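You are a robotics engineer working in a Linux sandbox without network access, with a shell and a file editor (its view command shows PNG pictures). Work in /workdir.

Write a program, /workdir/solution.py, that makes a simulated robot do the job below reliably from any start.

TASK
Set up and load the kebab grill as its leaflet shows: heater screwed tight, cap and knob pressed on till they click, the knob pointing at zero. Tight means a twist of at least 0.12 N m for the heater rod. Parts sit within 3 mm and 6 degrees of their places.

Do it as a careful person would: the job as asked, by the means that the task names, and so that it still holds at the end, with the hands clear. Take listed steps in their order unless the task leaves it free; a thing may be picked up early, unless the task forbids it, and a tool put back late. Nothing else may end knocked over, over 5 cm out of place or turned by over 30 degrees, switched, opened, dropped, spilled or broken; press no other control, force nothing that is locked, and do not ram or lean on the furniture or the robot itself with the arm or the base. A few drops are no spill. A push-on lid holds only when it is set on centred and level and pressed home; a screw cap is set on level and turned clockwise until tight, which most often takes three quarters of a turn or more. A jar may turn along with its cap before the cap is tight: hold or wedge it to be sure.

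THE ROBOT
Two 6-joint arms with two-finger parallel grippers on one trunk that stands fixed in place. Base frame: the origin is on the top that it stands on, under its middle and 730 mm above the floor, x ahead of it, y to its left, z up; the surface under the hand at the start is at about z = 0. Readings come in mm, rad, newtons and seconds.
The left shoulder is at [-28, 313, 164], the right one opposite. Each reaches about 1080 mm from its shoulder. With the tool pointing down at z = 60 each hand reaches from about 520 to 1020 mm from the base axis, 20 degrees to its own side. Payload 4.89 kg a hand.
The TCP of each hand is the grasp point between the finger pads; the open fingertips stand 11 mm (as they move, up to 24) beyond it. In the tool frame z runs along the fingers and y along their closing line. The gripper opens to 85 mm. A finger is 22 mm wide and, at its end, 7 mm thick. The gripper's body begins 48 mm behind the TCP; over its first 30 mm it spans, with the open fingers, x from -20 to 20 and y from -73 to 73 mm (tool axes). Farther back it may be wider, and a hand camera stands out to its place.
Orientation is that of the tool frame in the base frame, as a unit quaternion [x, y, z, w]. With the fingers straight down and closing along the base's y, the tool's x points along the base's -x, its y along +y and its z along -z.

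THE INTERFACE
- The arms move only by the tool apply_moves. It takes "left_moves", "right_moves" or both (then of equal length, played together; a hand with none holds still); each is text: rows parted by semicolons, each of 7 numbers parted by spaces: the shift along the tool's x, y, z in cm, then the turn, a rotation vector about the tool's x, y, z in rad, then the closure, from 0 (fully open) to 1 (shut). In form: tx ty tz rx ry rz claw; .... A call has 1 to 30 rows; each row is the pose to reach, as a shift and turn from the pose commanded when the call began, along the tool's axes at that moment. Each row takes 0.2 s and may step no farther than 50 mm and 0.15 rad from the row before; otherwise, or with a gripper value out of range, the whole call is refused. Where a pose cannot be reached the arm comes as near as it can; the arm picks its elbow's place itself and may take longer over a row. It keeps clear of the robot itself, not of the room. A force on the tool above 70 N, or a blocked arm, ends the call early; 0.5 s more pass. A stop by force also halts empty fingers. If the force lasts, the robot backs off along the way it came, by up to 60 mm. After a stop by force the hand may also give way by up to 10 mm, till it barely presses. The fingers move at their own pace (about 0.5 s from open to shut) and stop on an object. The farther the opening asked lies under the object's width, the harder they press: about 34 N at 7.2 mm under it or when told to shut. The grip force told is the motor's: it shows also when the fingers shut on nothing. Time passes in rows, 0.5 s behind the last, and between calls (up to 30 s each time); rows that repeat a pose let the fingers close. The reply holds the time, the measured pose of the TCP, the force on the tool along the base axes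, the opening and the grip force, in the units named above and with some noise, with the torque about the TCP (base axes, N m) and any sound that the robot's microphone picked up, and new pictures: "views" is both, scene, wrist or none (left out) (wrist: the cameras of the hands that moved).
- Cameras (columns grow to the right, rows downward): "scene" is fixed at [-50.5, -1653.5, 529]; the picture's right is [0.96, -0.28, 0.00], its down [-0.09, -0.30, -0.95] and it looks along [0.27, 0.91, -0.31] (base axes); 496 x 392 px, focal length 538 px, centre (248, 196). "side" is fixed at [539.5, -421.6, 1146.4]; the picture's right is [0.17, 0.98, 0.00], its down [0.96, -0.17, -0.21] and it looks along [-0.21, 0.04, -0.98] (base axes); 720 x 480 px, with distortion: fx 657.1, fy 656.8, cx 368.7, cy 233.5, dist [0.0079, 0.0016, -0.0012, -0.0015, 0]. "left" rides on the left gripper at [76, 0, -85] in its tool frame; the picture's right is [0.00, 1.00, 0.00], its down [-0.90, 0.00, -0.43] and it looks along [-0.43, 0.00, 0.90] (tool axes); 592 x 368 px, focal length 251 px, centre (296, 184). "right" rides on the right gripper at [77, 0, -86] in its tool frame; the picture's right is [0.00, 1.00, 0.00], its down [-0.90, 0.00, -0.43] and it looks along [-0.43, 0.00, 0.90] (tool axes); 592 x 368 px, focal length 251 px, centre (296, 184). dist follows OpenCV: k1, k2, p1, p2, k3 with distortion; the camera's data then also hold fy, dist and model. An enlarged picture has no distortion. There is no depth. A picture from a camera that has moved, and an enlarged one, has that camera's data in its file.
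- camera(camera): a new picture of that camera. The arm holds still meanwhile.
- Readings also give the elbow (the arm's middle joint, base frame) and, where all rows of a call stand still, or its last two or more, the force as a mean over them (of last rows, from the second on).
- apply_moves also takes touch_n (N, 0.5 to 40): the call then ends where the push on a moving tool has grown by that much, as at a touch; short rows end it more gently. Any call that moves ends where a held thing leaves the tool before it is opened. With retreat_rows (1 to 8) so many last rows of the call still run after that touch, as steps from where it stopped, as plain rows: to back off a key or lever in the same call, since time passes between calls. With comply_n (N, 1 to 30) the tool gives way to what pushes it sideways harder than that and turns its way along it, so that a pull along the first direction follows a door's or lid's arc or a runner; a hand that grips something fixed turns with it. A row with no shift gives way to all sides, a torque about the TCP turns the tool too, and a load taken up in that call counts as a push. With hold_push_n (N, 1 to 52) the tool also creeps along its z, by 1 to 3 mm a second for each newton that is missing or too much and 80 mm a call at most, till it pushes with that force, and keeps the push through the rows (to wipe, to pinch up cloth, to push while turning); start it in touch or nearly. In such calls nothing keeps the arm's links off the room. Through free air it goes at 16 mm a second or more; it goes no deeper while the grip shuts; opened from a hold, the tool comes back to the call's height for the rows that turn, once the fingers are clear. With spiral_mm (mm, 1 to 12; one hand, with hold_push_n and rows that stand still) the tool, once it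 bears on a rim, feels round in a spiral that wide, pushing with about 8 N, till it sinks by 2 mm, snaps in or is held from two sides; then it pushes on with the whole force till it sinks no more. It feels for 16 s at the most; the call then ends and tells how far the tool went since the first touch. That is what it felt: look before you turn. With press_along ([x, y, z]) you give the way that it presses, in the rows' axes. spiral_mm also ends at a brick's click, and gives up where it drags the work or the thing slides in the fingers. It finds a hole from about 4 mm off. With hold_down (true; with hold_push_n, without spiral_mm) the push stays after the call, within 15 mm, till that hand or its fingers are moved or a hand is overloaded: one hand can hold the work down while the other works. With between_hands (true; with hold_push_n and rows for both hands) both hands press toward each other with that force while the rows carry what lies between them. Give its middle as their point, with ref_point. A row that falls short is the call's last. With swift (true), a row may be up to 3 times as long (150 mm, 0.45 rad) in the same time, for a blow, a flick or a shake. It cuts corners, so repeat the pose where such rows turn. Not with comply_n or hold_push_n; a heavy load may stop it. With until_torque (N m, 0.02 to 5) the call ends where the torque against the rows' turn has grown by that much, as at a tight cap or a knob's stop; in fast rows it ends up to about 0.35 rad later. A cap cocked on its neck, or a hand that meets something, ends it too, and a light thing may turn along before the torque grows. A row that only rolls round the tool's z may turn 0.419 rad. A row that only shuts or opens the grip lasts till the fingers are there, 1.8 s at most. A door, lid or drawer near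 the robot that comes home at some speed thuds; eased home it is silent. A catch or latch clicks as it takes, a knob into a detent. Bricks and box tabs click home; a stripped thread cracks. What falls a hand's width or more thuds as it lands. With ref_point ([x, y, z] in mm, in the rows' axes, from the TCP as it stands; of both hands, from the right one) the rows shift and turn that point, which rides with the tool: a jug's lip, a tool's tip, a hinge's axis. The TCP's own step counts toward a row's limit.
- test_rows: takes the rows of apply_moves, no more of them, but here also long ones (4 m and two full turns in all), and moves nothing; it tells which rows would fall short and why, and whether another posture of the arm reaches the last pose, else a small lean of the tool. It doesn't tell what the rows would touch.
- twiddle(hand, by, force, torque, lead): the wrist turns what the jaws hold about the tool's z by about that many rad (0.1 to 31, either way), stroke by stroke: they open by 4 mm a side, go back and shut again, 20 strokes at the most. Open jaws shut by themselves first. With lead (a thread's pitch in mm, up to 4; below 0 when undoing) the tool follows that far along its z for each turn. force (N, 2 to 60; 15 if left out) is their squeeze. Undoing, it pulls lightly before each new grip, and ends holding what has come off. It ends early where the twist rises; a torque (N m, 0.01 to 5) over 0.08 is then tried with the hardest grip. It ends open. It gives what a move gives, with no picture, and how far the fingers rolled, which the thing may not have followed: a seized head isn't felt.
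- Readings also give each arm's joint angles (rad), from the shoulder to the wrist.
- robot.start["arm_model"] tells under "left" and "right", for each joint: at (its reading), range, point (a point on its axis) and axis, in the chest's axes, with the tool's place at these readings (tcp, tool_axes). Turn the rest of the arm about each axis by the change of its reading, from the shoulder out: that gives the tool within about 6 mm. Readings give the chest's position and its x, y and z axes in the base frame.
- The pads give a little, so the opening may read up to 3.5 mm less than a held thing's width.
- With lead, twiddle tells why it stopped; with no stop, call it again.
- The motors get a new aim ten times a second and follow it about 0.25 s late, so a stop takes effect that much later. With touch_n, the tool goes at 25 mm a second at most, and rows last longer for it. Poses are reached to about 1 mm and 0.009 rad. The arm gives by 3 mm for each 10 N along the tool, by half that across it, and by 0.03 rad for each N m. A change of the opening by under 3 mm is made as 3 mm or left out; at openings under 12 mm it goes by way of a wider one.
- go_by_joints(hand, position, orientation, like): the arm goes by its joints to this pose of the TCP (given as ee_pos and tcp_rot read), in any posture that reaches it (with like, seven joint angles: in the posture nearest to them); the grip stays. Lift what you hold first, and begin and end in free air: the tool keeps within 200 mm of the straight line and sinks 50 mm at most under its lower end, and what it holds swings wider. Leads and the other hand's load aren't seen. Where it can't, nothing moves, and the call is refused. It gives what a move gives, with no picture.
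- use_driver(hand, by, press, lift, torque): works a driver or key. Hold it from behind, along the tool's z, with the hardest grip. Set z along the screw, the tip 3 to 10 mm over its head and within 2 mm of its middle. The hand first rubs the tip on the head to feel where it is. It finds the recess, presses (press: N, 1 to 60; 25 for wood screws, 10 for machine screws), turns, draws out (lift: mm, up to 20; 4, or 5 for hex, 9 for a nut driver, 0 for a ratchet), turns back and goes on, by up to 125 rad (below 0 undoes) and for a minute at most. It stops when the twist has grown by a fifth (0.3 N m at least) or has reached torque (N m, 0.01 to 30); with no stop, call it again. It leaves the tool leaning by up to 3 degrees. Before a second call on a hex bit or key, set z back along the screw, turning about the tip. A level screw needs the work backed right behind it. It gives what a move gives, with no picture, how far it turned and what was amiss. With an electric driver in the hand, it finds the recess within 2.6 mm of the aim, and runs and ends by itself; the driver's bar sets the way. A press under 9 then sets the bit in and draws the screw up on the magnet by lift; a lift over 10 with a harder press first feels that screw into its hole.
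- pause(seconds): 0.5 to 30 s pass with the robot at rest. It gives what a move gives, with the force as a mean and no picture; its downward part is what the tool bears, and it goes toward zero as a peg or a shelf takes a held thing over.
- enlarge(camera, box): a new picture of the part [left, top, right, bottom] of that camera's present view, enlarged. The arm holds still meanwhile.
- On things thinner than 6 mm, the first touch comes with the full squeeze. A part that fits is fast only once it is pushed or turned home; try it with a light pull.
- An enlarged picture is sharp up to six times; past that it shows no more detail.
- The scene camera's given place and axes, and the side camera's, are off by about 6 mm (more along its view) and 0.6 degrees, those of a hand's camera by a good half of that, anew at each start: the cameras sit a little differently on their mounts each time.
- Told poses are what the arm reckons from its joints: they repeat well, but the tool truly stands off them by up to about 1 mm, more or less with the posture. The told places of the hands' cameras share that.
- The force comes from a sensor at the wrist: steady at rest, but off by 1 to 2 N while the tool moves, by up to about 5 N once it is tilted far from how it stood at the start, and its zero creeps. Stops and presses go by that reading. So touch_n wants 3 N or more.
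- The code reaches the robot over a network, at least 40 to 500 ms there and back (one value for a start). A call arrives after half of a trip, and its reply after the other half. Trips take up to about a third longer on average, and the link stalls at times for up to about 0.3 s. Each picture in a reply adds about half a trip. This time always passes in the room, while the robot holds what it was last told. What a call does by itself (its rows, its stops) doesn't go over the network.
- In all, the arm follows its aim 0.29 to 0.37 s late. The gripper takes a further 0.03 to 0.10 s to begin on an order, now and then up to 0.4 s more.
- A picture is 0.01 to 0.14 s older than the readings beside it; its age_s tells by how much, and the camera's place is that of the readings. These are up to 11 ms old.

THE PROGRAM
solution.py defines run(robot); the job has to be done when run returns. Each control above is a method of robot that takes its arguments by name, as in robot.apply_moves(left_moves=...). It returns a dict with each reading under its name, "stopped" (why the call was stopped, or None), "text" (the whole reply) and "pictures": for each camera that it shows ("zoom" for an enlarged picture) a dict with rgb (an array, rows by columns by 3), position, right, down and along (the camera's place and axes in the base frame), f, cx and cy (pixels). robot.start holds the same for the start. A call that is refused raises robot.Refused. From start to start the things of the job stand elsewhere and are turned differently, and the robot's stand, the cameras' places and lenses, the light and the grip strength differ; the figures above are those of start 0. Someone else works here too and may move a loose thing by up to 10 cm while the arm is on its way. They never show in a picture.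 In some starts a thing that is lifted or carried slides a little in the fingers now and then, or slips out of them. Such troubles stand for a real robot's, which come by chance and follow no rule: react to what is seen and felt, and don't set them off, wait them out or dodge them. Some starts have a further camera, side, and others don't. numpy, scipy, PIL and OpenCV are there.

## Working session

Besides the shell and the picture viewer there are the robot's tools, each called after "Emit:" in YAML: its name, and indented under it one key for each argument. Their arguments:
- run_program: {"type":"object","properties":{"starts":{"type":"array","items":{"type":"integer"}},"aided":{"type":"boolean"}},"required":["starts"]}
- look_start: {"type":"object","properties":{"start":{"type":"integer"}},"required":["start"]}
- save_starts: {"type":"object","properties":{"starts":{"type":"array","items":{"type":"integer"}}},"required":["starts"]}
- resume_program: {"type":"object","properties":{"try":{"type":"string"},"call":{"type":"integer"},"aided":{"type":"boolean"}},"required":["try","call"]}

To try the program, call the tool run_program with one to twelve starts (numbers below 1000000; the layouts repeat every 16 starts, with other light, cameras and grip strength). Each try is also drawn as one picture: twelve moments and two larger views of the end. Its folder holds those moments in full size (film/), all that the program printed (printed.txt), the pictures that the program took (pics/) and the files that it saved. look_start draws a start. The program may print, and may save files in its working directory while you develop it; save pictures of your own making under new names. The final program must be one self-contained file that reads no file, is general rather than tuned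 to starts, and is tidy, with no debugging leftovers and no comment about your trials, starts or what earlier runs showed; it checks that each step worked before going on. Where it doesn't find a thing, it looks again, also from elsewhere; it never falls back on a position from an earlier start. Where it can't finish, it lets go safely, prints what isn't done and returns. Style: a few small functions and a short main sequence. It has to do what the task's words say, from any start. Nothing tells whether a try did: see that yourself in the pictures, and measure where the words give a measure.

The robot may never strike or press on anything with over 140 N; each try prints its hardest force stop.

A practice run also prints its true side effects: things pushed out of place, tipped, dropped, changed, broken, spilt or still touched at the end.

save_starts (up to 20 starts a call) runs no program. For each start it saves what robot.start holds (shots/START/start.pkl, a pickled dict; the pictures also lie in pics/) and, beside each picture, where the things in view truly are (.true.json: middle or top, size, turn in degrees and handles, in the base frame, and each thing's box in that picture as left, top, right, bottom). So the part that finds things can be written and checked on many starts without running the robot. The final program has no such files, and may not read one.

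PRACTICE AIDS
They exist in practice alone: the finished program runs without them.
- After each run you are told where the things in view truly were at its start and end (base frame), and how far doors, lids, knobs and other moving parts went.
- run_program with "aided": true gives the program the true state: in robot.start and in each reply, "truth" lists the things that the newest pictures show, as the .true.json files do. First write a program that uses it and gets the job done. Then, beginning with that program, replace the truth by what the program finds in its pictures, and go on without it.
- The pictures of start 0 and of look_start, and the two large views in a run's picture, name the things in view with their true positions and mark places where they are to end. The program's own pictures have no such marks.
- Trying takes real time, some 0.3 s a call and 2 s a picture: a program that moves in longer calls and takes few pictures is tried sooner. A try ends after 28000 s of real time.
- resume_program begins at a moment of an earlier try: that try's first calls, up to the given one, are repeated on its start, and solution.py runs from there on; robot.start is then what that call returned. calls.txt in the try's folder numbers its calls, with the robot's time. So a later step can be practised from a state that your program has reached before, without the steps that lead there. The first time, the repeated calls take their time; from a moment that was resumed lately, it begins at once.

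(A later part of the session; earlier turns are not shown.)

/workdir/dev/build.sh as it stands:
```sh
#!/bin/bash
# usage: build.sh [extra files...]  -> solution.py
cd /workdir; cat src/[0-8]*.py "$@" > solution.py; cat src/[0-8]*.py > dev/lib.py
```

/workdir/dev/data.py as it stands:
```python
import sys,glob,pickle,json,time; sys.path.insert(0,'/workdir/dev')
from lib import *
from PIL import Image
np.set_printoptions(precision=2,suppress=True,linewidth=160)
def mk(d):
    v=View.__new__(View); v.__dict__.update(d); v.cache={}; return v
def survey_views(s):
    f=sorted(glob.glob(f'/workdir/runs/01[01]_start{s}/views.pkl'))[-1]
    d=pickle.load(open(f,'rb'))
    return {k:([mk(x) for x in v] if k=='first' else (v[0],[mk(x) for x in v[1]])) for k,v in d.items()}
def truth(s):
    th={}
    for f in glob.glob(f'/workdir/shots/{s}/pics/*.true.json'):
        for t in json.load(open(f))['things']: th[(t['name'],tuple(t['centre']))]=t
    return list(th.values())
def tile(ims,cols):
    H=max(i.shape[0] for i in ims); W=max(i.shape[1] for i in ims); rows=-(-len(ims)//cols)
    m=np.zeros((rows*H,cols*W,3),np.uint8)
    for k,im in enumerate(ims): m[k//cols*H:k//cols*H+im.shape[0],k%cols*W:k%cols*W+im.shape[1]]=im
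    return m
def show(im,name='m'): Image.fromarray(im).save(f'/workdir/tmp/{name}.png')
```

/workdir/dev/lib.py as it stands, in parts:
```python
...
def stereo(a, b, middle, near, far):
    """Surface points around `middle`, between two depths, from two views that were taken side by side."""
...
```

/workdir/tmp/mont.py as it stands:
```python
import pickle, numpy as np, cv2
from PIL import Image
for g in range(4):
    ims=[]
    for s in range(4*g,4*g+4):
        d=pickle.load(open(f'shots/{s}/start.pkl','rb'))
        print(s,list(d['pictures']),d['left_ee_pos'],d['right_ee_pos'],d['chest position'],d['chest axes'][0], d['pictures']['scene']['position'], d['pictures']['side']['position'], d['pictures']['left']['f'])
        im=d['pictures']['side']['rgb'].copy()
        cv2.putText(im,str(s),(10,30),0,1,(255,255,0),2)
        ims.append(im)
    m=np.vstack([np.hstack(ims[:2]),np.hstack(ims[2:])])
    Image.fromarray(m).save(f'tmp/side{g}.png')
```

View /workdir/tmp/o0.png

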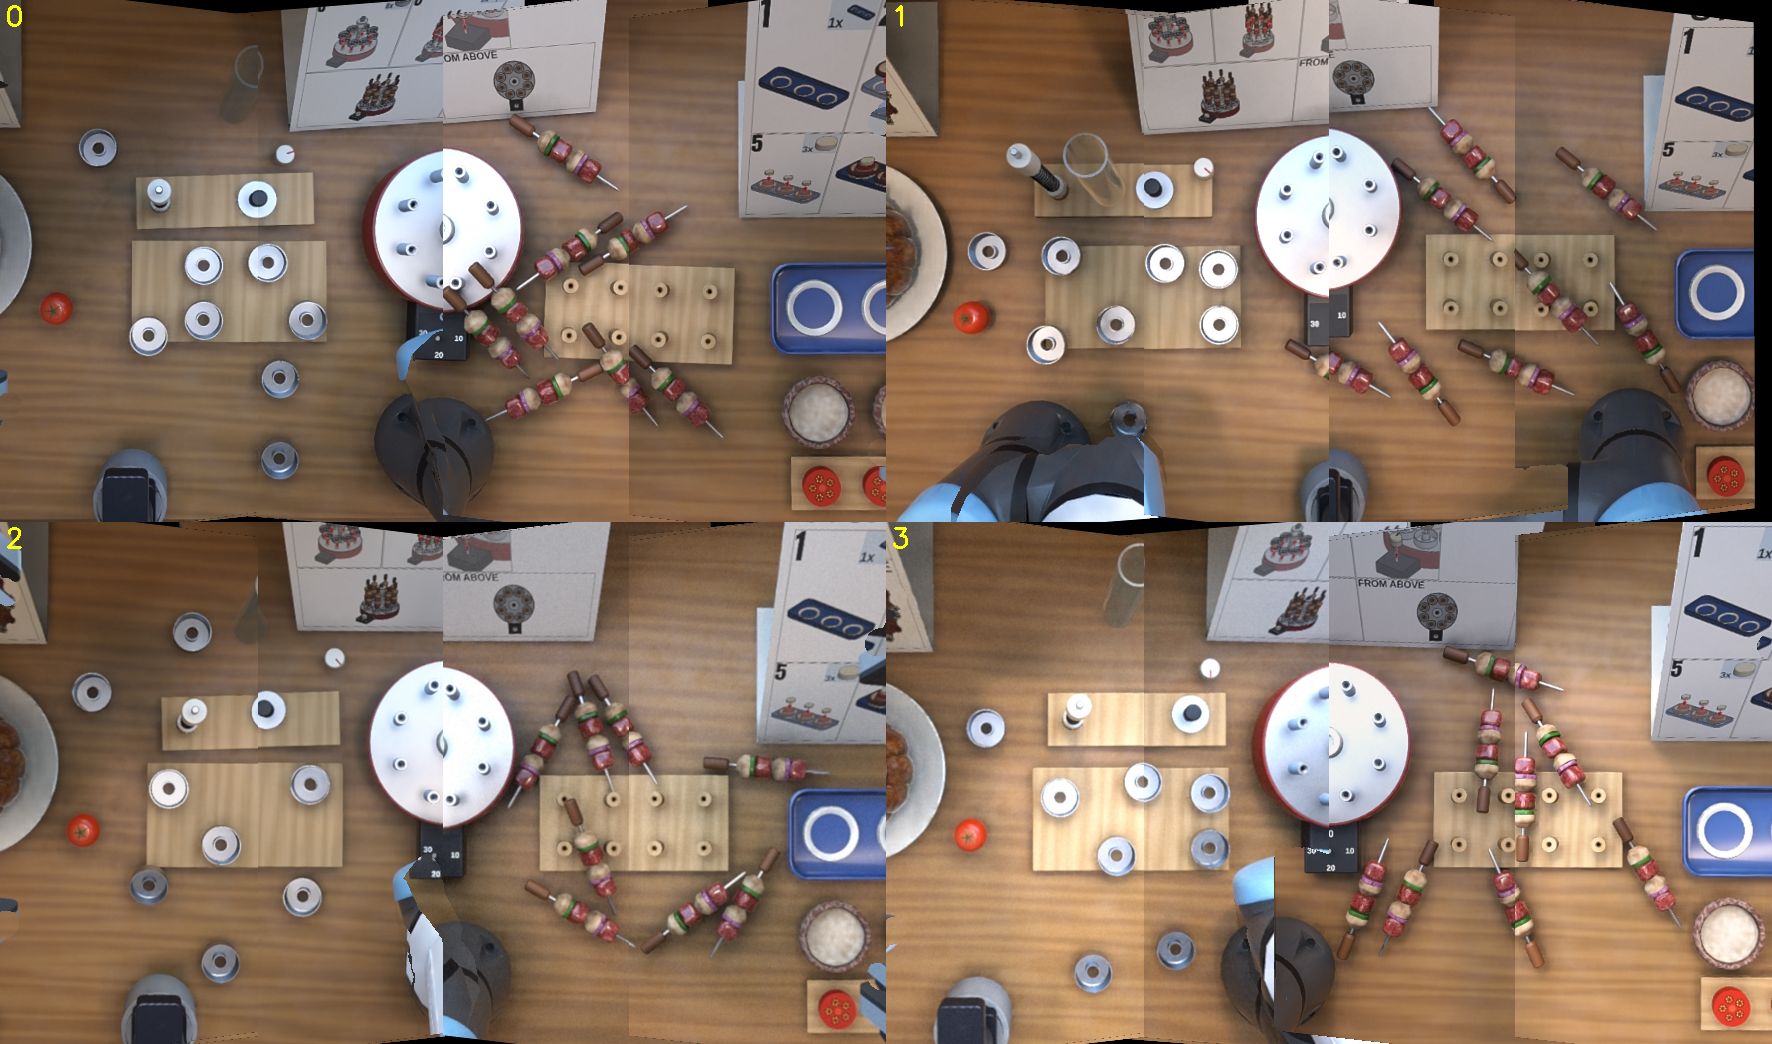

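View /workdir/tmp/o1.png

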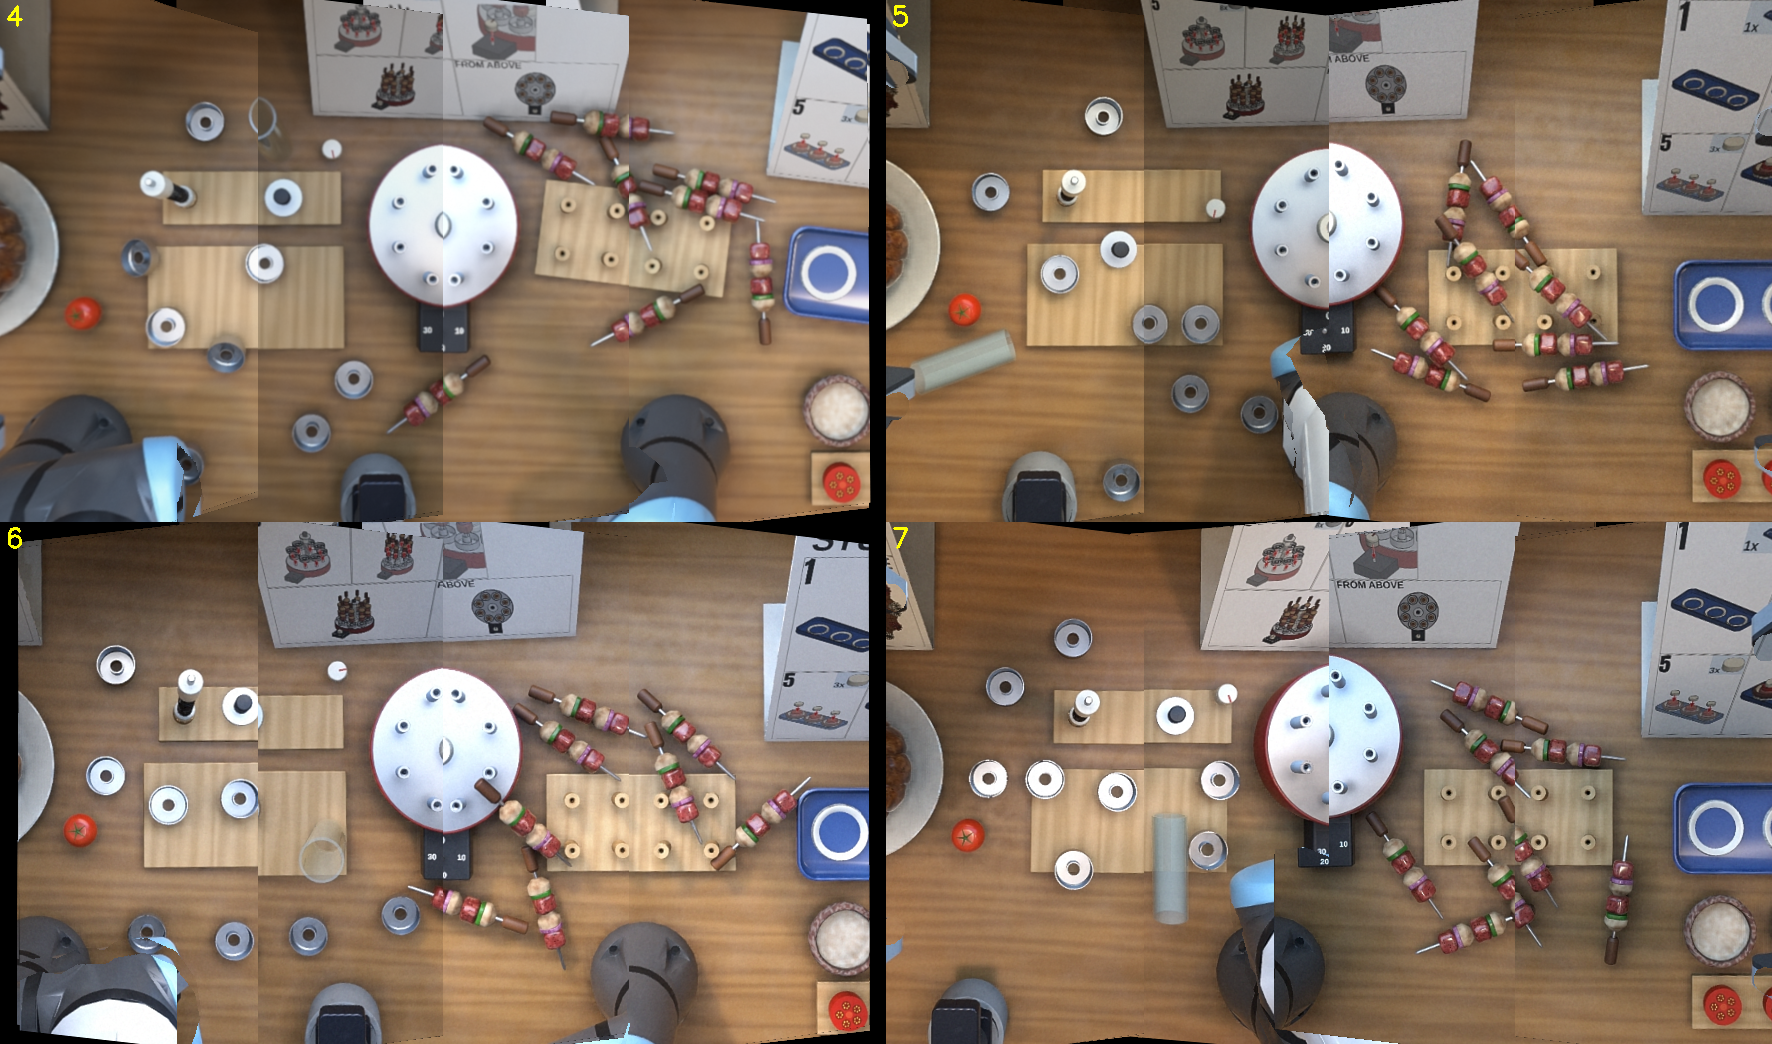

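View /workdir/tmp/o2.png

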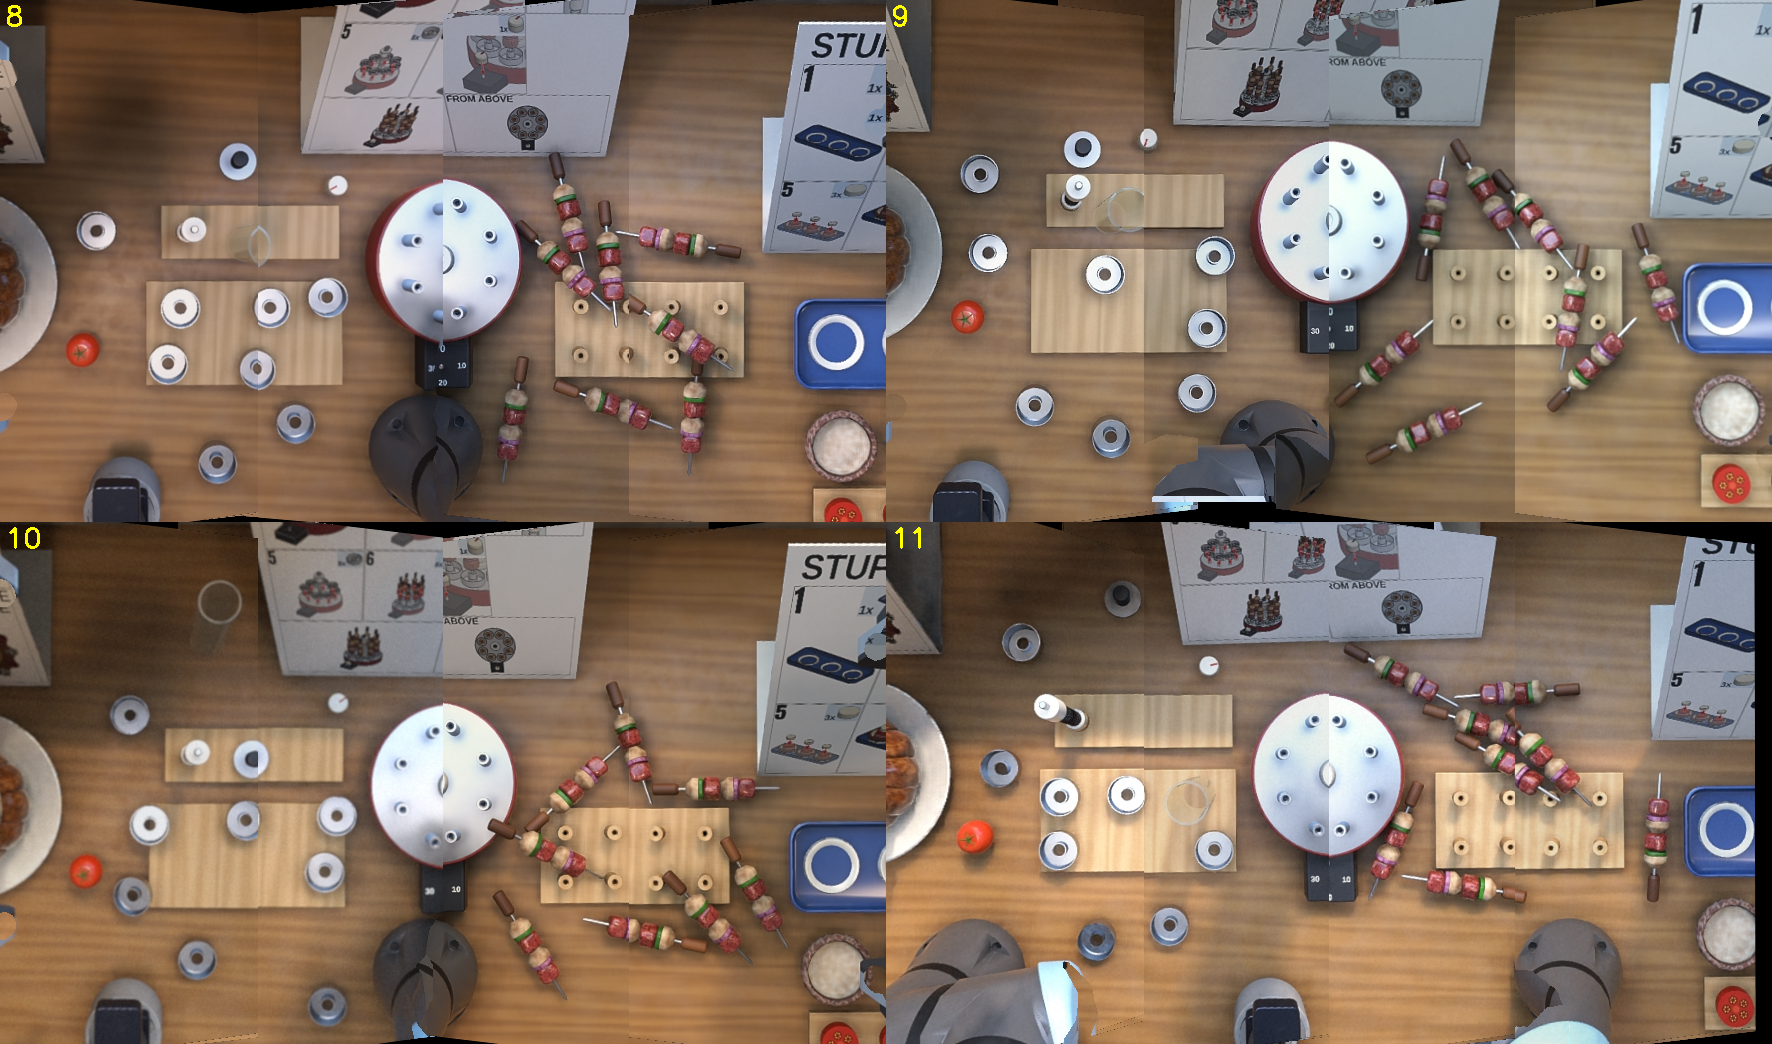

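View /workdir/tmp/o3.png

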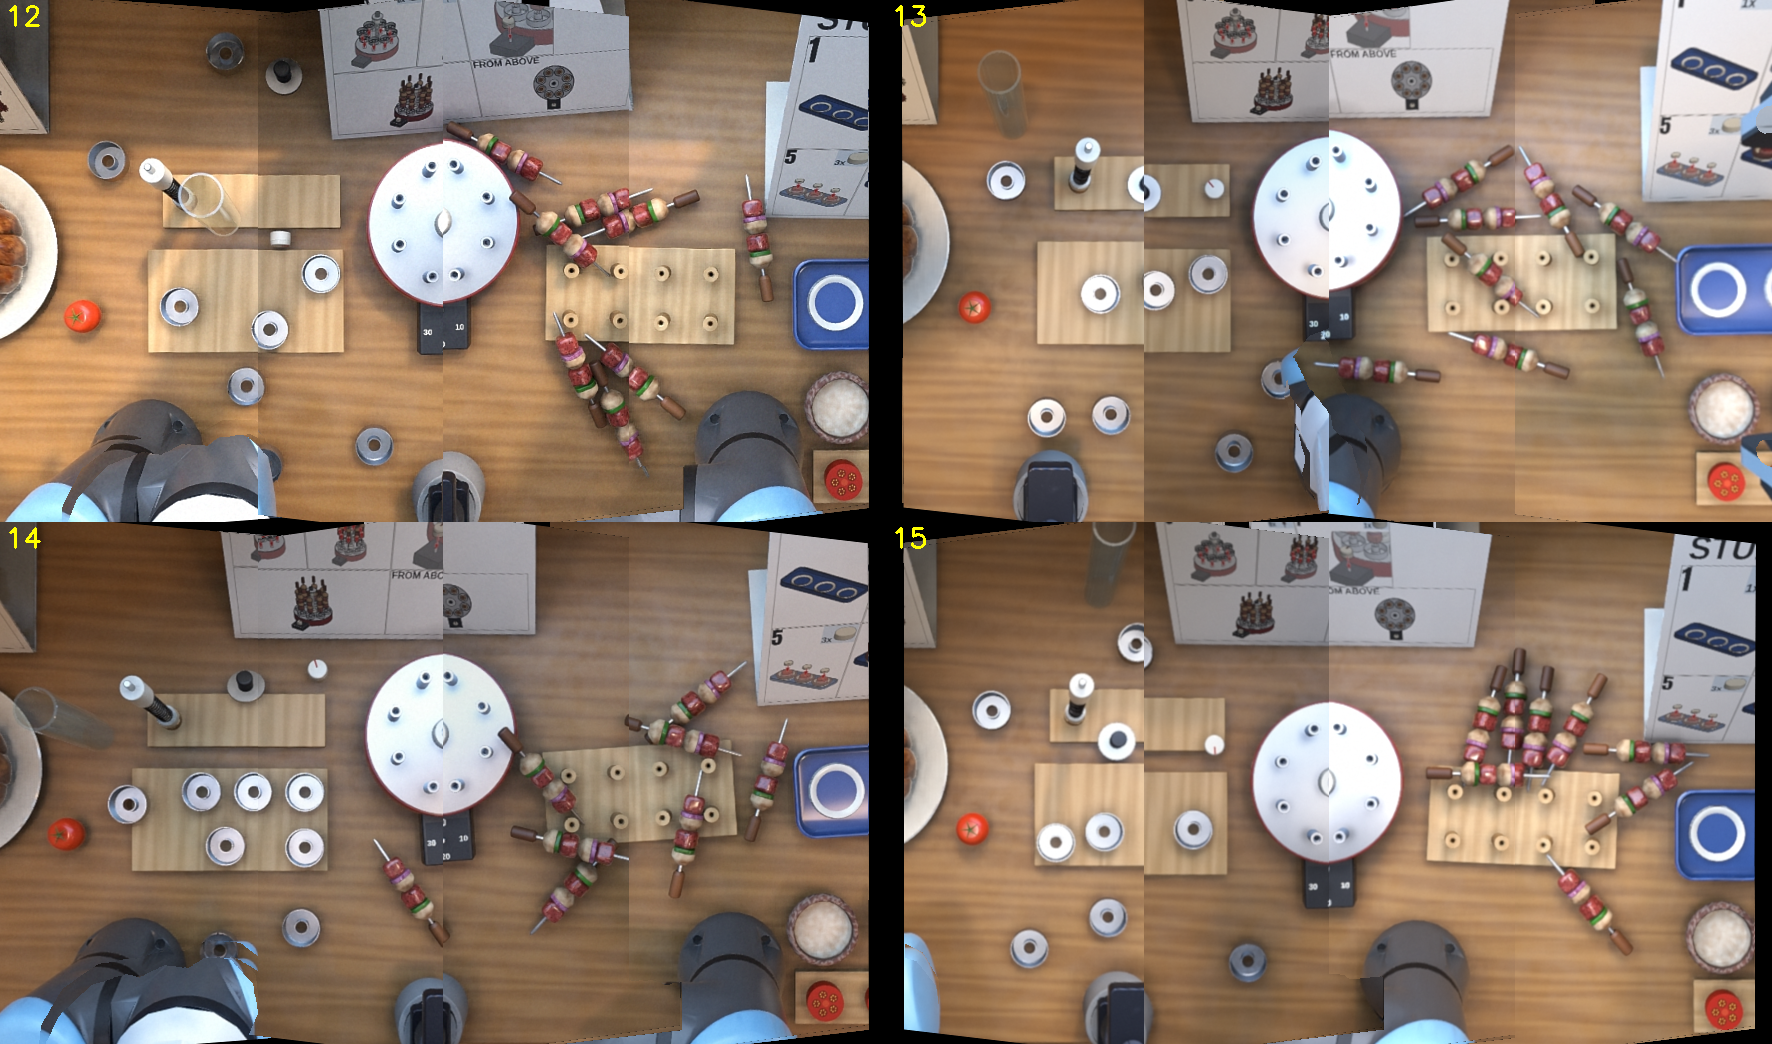

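```bash
cd /workdir && ls shots/5/pics shots/7/pics runs/010_start7 runs/011_start5; python3 dev/mont.py tmp/m.png 2 -s 1.5 shots/5/pics/*scene.png shots/7/pics/*scene.png shots/5/pics/*left.png shots/7/pics/*left.png; cat dev/mont.py
```

```text
runs/010_start7:
calls.txt
film
film.png
pics
printed.txt
solution.py
views.pkl

runs/011_start5:
calls.txt
film
film.png
pics
printed.txt
solution.py
views.pkl

shots/5/pics:
000_left.json
000_left.png
000_left.true.json
000_right.json
000_right.png
000_right.true.json
000_scene.json
000_scene.png
000_scene.true.json
000_side.json
000_side.png
000_side.true.json

shots/7/pics:
000_left.json
000_left.png
000_left.true.json
000_right.json
000_right.png
000_right.true.json
000_scene.json
000_scene.png
000_scene.true.json
000_side.json
000_side.png
000_side.true.json
import sys, numpy as np, cv2
from PIL import Image
# usage: mont.py out cols [-r] [-s scale] files...
a=sys.argv[1:]; out=a.pop(0); cols=int(a.pop(0)); rot=False; sc=1.0
while a[0].startswith('-'):
    o=a.pop(0)
    if o=='-r': rot=True
    if o=='-s': sc=float(a.pop(0))
ims=[]
for f in a:
    im=np.array(Image.open(f).convert('RGB'))
    if rot: im=im[::-1,::-1].copy()
    if sc!=1: im=cv2.resize(im,None,fx=sc,fy=sc,interpolation=cv2.INTER_AREA if sc<1 else cv2.INTER_CUBIC)
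    cv2.putText(im,f.split('/')[-1].replace('.png',''),(4,14),0,0.45,(255,255,0),1)
    ims.append(im)
H=max(i.shape[0] for i in ims); W=max(i.shape[1] for i in ims)
rows=(len(ims)+cols-1)//cols
m=np.zeros((rows*H,cols*W,3),np.uint8)
for k,im in enumerate(ims):
    m[k//cols*H:k//cols*H+im.shape[0],k%cols*W:k%cols*W+im.shape[1]]=im
Image.fromarray(m).save(out)
```

View /workdir/tmp/m.png

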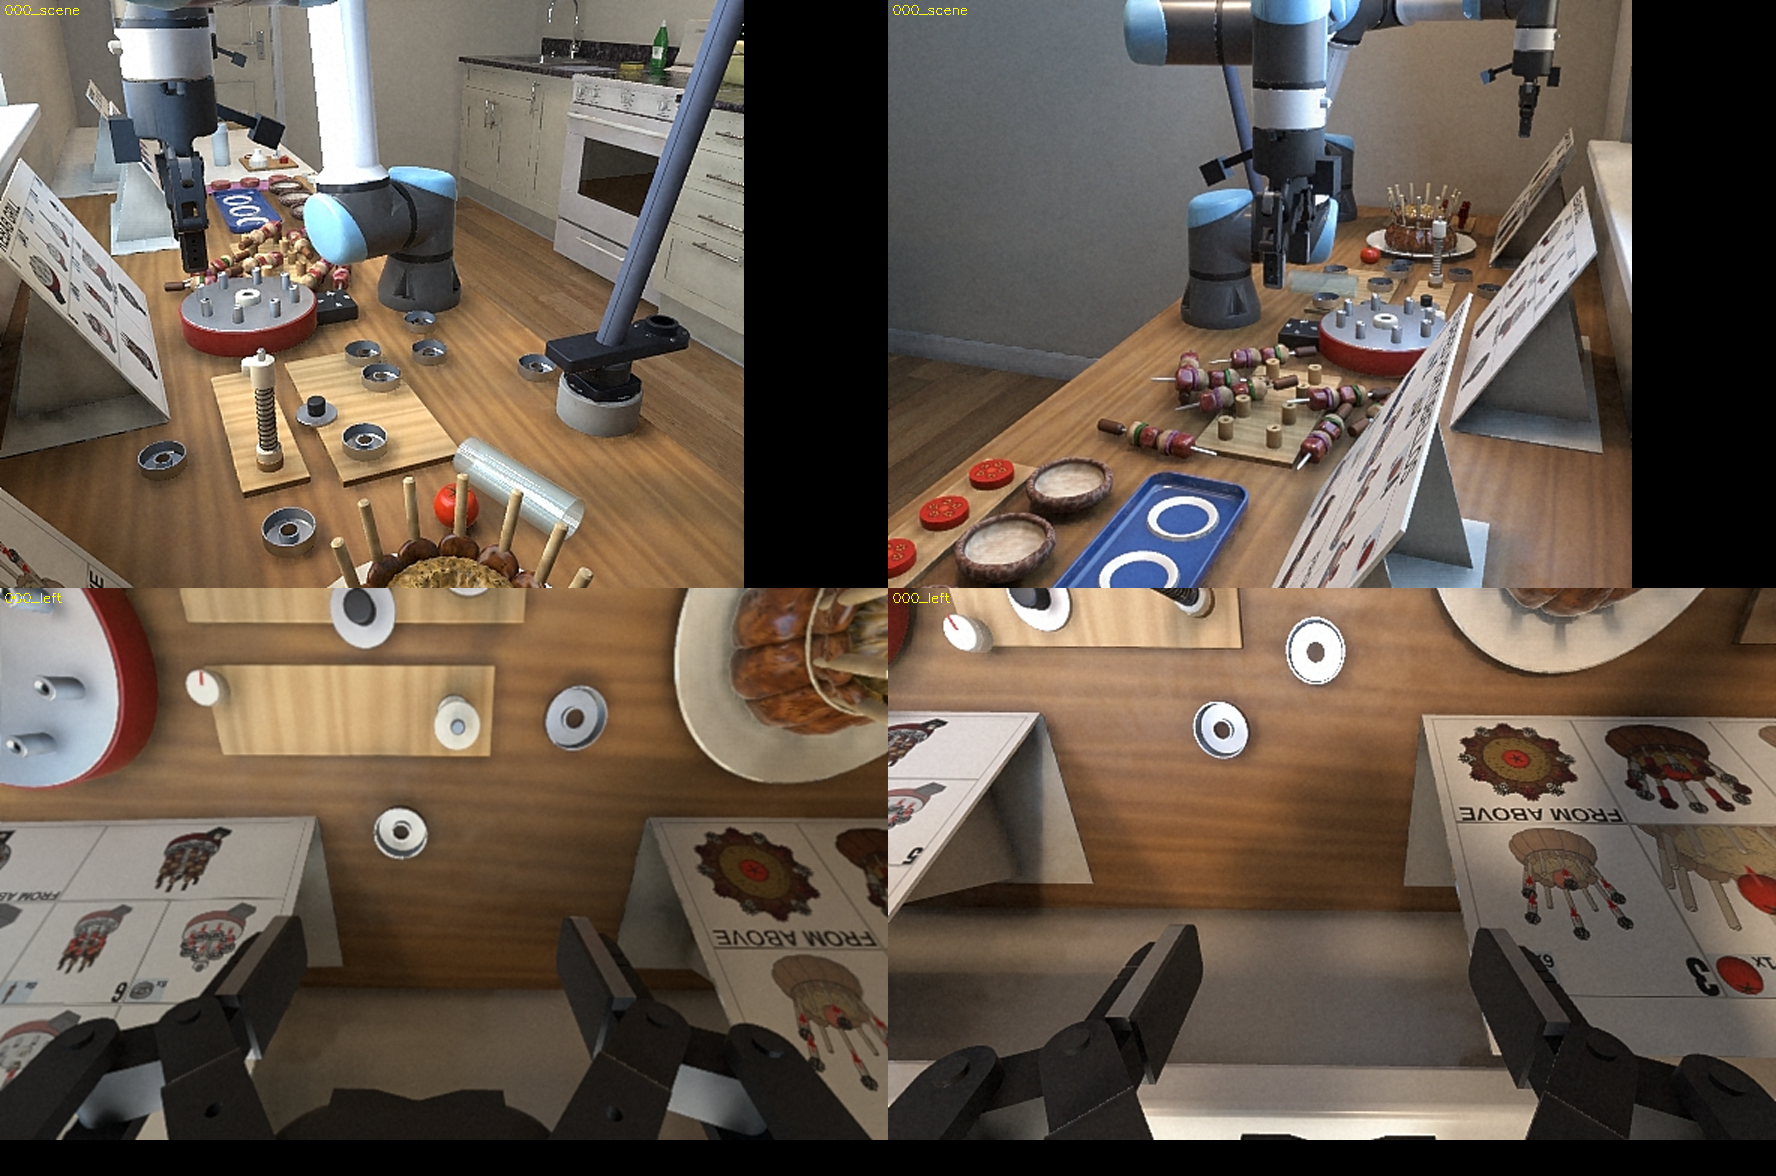

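```bash
cd /workdir && ls runs/004_start12/pics/*.png runs/005_start0/pics/*.png | wc -l; ls runs/004_start12/pics/*.png | xargs -n1 basename | tr '\n' ' '; echo; ls runs/005_start0/pics/*.png | xargs -n1 basename | tr '\n' ' '; ls runs; python3 -c "import cv2;print(cv2.__version__, hasattr(cv2,'SIFT_create'))"; python3 dev/mont.py tmp/m.png 4 -r -s 0.75 $(ls runs/004_start12/pics/*zoom.png | head -24)
```

```text
44
000_left.png 000_right.png 000_scene.png 000_side.png 003_left.png 004_zoom.png 006_zoom.png 007_zoom.png 008_zoom.png 009_zoom.png 010_zoom.png 011_zoom.png 012_zoom.png 014_zoom.png 016_left.png 017_zoom.png 018_zoom.png 021_left.png 022_zoom.png 023_zoom.png 
000_left.png 000_right.png 000_scene.png 000_side.png 002_left.png 003_zoom.png 004_zoom.png 005_zoom.png 007_left.png 009_zoom.png 011_left.png 012_zoom.png 013_zoom.png 016_left.png 017_zoom.png 018_zoom.png 019_zoom.png 020_zoom.png 022_left.png 023_zoom.png 026_left.png 027_zoom.png 029_right.png 030_zoom.png 002_start12
003_start12
004_start12
005_start0
006_start12
007_start0
007_start12
007_start15
007_start4
008_start15
009_start0
009_start15
010_start1
010_start2
010_start3
010_start7
011_start0
011_start10
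011_start11
011_start12
011_start13
011_start14
011_start15
011_start4
011_start5
011_start6
011_start8
011_start9
4.12.0 True
```

View /workdir/tmp/m.png

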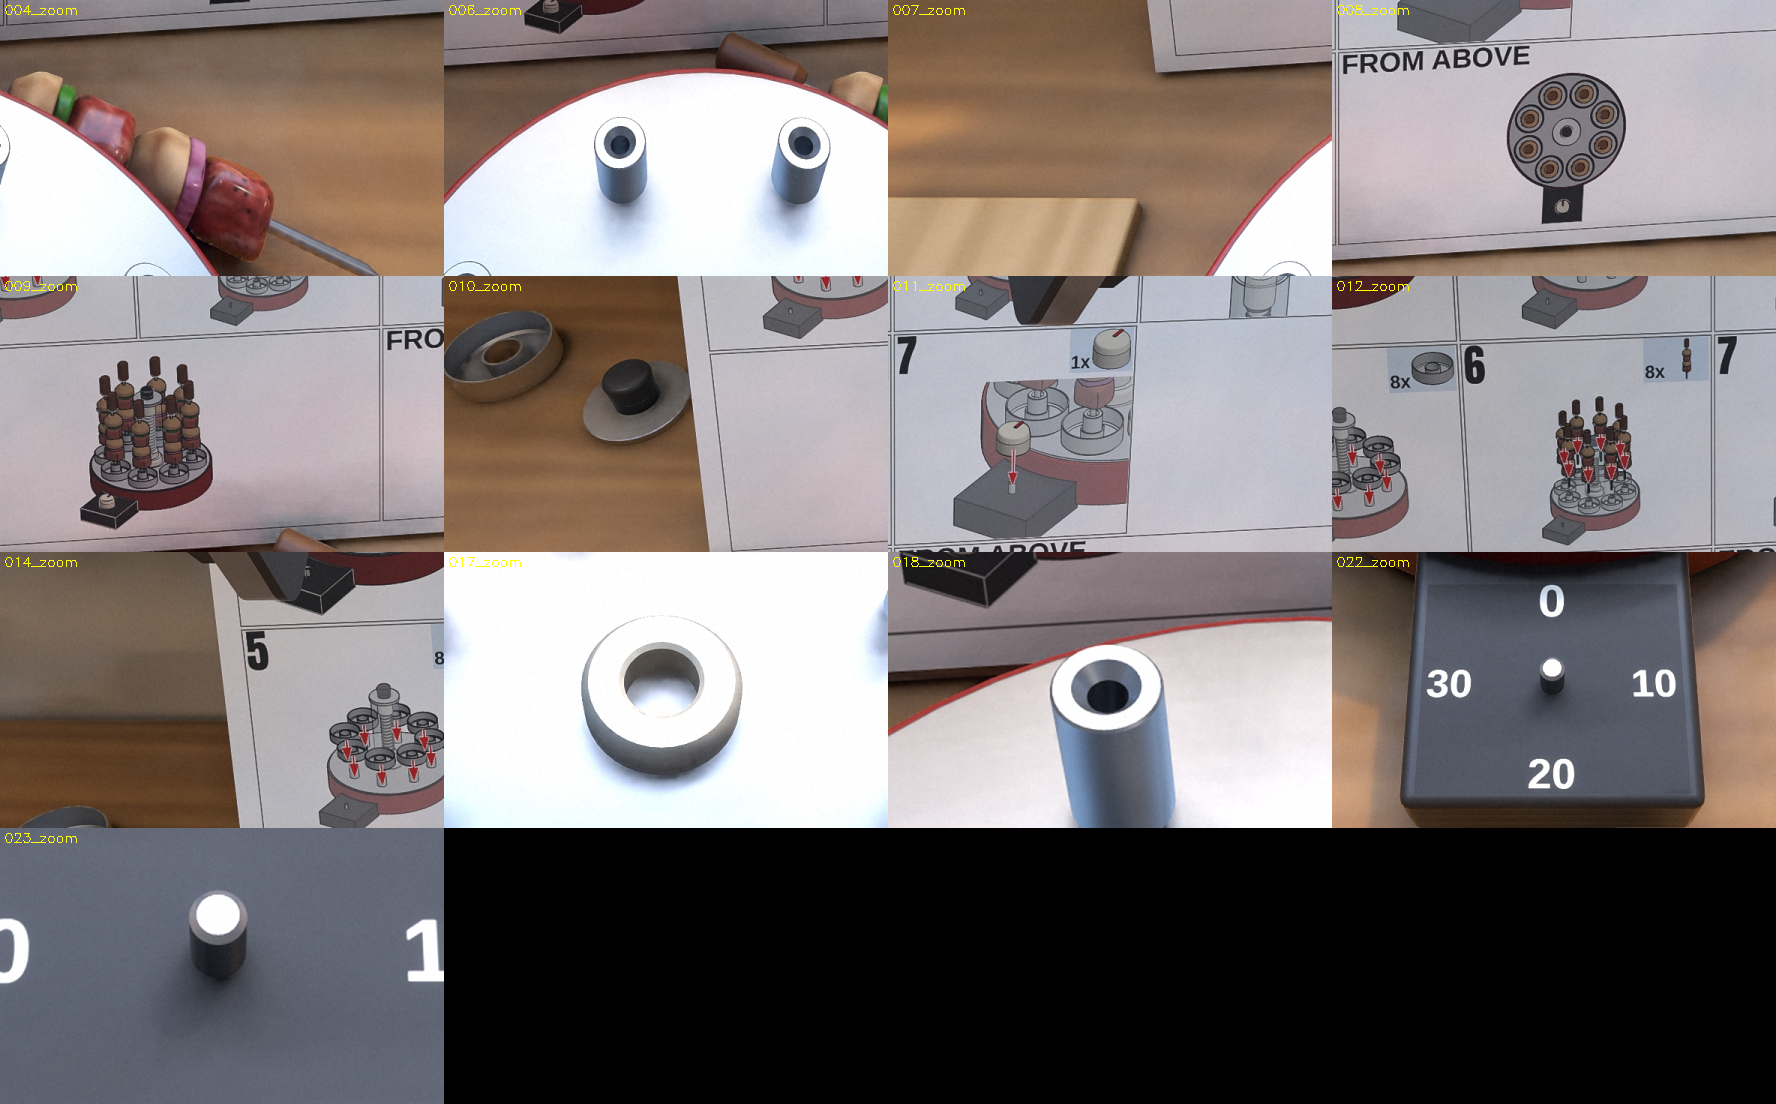

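```bash
cd /workdir && dev/build.sh && cat > tmp/t.py <<'EOF'
import sys; sys.path.insert(0,'/workdir/dev')
from data import *
def level(points):
    low=points[np.abs(points[:,2])<25]
    A=np.c_[low[:,:2]-low[:,:2].mean(0),np.ones(len(low))]
    plane=np.r_[0,0,np.percentile(low[:,2],35)]
    for tol in (8,5,3,2,2):
        near=np.abs(low[:,2]-A@plane)<tol
        plane=np.linalg.lstsq(A[near],low[near,2],rcond=None)[0]
    return points-np.outer(np.c_[points[:,:2]-low[:,:2].mean(0),np.ones(len(points))]@plane,Z),plane
def heights(points,corner,shape,cell,q):
    c=((points[:,:2]-corner)/cell+0.5).astype(int); ok=((c>=0)&(c<shape)).all(1)
    idx=c[ok,0]*shape[1]+c[ok,1]; z=points[ok,2]; o=np.lexsort((z,idx)); idx,z=idx[o],z[o]
    u,first,n=np.unique(idx,return_index=True,return_counts=True)
    h=np.full(shape[0]*shape[1],np.nan); h[u[n>=3]]=z[first+(q*(n-1)).astype(int)][n>=3]
    return h.reshape(shape)
ims=[]
for s in (0,4,10,12):
    d=survey_views(s); gy=[t for t in truth(s) if t['name']=='grill base'][0]['centre'][1]
    H=[]
    t=time.time()
    for k in range(4):
        v=d[k][1]; m=np.array([320,gy+(390,130,-130,-390)[k],0])
        for a,b in ((v[1],v[3]),(v[0],v[2])):
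            p,pl=level(stereo(a,b,m,220,640))
            H.append(heights(p,np.array([-150,gy-850]),(180,340),5,0.5))
        print(s,k,pl)
    print(time.time()-t)
    h=np.nanmedian(H,0)
    c=cv2.applyColorMap(np.uint8(np.clip(np.sqrt(np.clip(np.nan_to_num(h)+5,0,300)/300)*255,0,255)),cv2.COLORMAP_TURBO)[...,::-1].copy(); c[np.isnan(h)]=255
    ims.append(cv2.resize(c[::-1,::-1],None,fx=2.6,fy=2.6,interpolation=cv2.INTER_NEAREST))
show(tile(ims,2))
EOF
python3 tmp/t.py 2>&1 | grep -v Warn
```

```text
  h=np.nanmedian(H,0)
0 0 [-0.    0.   -7.06]
0 1 [-0.   -0.01 -6.48]
0 2 [-0.   -0.01  4.31]
0 3 [ 0.   -0.01  4.09]
1.2120988368988037
4 0 [ 0.01 -0.    0.5 ]
4 1 [0.01 0.   0.05]
4 2 [0.01 0.01 0.35]
4 3 [ 0.01  0.   -1.9 ]
1.1025936603546143
10 0 [-0.01 -0.01  8.46]
10 1 [-0.   -0.    9.17]
10 2 [-0.01  0.01  4.  ]
10 3 [-0.01 -0.    2.76]
1.1164252758026123
12 0 [-0.    0.    1.01]
12 1 [ 0.   -0.    1.11]
12 2 [0.   0.   2.03]
12 3 [-0.    0.    4.98]
1.1207683086395264
```

View /workdir/tmp/m.png

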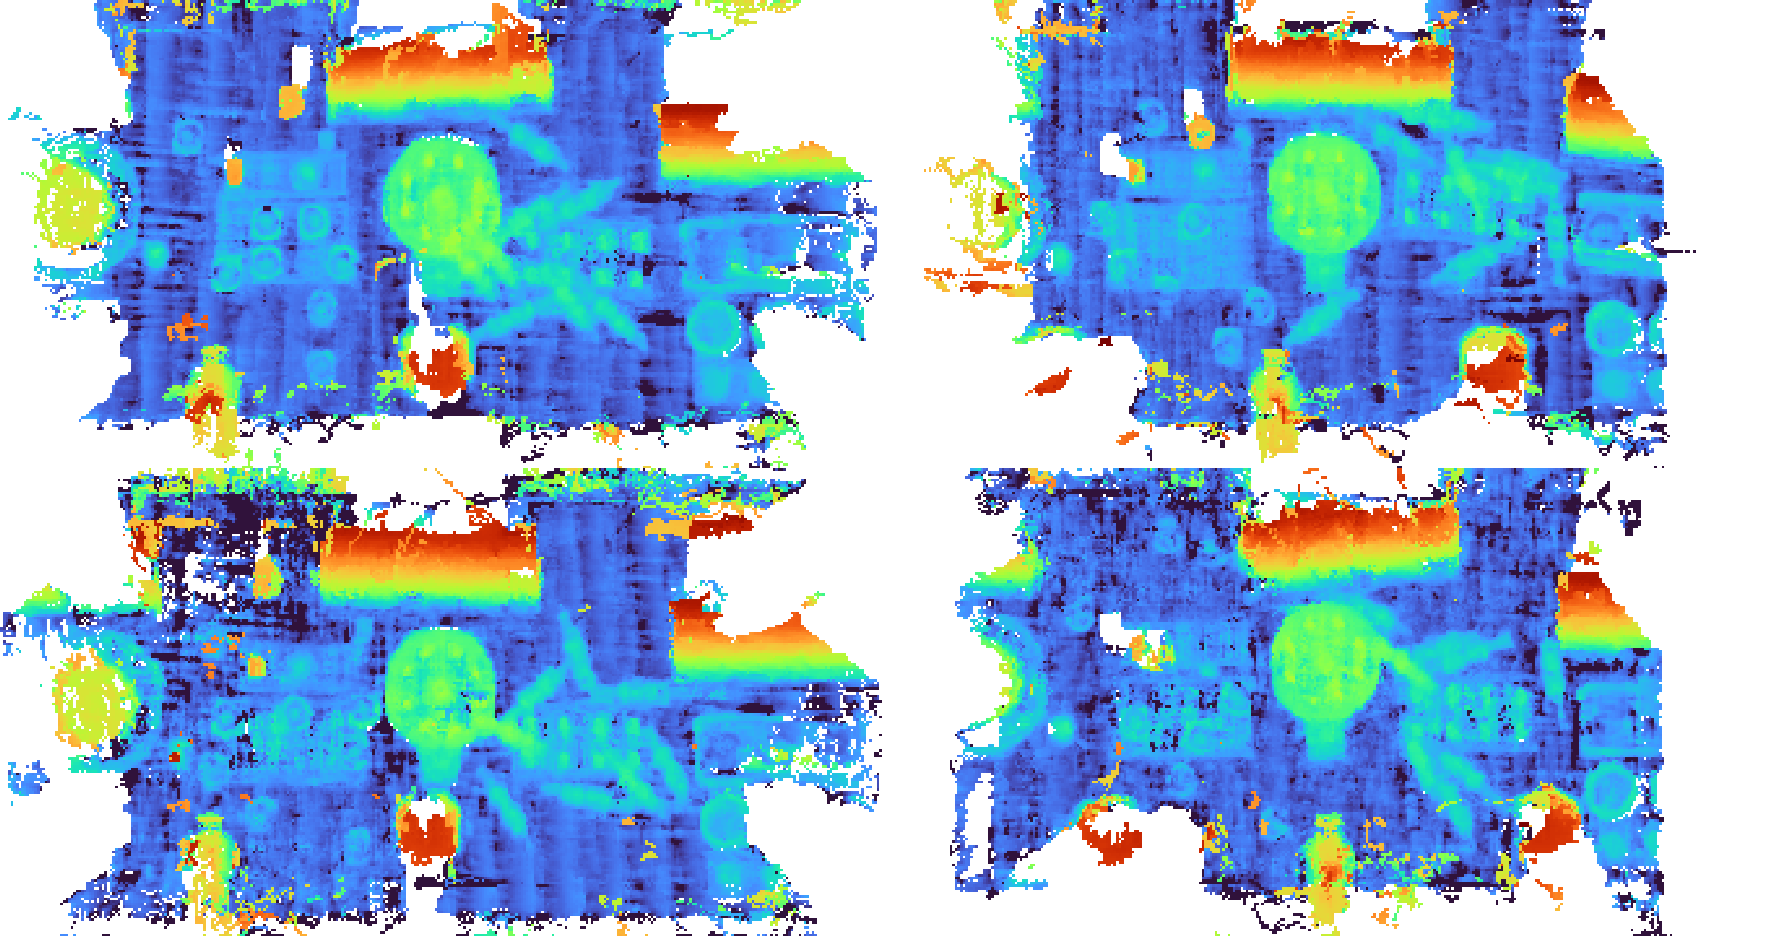

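```bash
cd /workdir && python3 - <<'EOF'
import sys; sys.path.insert(0,'/workdir/dev')
from data import *
for t in truth(0)[:30]:
    if t['name'] in('grill base',) or 'skewer' in t['name']: print({k:v for k,v in t.items() if k!='box'})
print(set(t['name'] for s in range(16) for t in truth(s)))
for s in range(16):
    d=survey_views(s); out=[]
    for k in (1,2):
        v=d[k][1][1]; m=np.median(v.rgb.reshape(-1,3),0); out.append((m,np.log(m[[0,2]]/m[1])))
    print(s,*[x for o in out for x in o])
EOF
```

```text
{'name': 'grill base', 'centre': [333.0, -430.0, 38.0], 'size': [216.0, 281.0, 76.0], 'yaw': -92.0, 'tilt': 0, 'foot_top_z': [0.0, 76.0]}
{'name': 'lamb skewer', 'centre': [145.0, -753.0, 17.0], 'size': [31.0, 29.0, 178.0], 'yaw': 135.0, 'tilt': 88, 'foot_top_z': [-1.0, 34.0]}
{'name': 'lamb skewer', 'centre': [357.0, -692.0, 16.0], 'size': [31.0, 29.0, 178.0], 'yaw': -149.0, 'tilt': 88, 'foot_top_z': [-1.0, 34.0]}
{'name': 'lamb skewer', 'centre': [225.0, -494.0, 35.0], 'size': [31.0, 29.0, 178.0], 'yaw': -116.0, 'tilt': 67, 'foot_top_z': [-16.0, 86.0]}
{'name': 'lamb skewer', 'centre': [254.0, -531.0, 40.0], 'size': [31.0, 29.0, 178.0], 'yaw': 6.0, 'tilt': 71, 'foot_top_z': [-6.0, 85.0]}
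{'name': 'lamb skewer', 'centre': [168.0, -674.0, 22.0], 'size': [31.0, 29.0, 178.0], 'yaw': 126.0, 'tilt': 83, 'foot_top_z': [-6.0, 49.0]}
{'name': 'lamb skewer', 'centre': [473.0, -596.0, 15.0], 'size': [31.0, 29.0, 178.0], 'yaw': -34.0, 'tilt': 90, 'foot_top_z': [-6.0, 36.0]}
{'name': 'lamb skewer', 'centre': [143.0, -564.0, 15.0], 'size': [31.0, 29.0, 178.0], 'yaw': 25.0, 'tilt': 90, 'foot_top_z': [0.0, 30.0]}
{'drip cup', 'lamb skewer', 'grill base'}
0 [118. 101.  89.] [ 0.16 -0.13] [143. 113.  92.] [ 0.24 -0.21]
1 [150. 124.  98.] [ 0.19 -0.24] [144. 111.  86.] [ 0.26 -0.26]
2 [137. 112.  95.] [ 0.2  -0.16] [137. 110.  89.] [ 0.22 -0.21]
3 [167. 143. 124.] [ 0.16 -0.14] [149. 115.  87.] [ 0.26 -0.28]
4 [114.  95.  76.] [ 0.18 -0.22] [142. 116.  92.] [ 0.2  -0.23]
5 [117.  99.  82.] [ 0.17 -0.19] [144. 114.  85.] [ 0.23 -0.29]
6 [141. 117.  93.] [ 0.19 -0.23] [158. 133. 108.] [ 0.17 -0.21]
7 [151. 129. 111.] [ 0.16 -0.15] [131. 106.  84.] [ 0.21 -0.23]
8 [136. 109.  90.] [ 0.22 -0.19] [121.  98.  87.] [ 0.21 -0.12]
9 [129. 109.  95.] [ 0.17 -0.14] [123. 105.  84.] [ 0.16 -0.22]
10 [139. 118.  90.] [ 0.16 -0.27] [146. 112.  80.] [ 0.27 -0.34]
11 [152. 133.  99.] [ 0.13 -0.3 ] [153. 132. 102.] [ 0.15 -0.26]
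12 [156. 135. 100.] [ 0.14 -0.3 ] [154. 130.  98.] [ 0.17 -0.28]
13 [125. 104.  89.] [ 0.18 -0.16] [162. 135. 109.] [ 0.18 -0.21]
14 [133. 112.  93.] [ 0.17 -0.19] [126. 101.  80.] [ 0.22 -0.23]
15 [136. 107.  84.] [ 0.24 -0.24] [164. 133. 107.] [ 0.21 -0.22]
```

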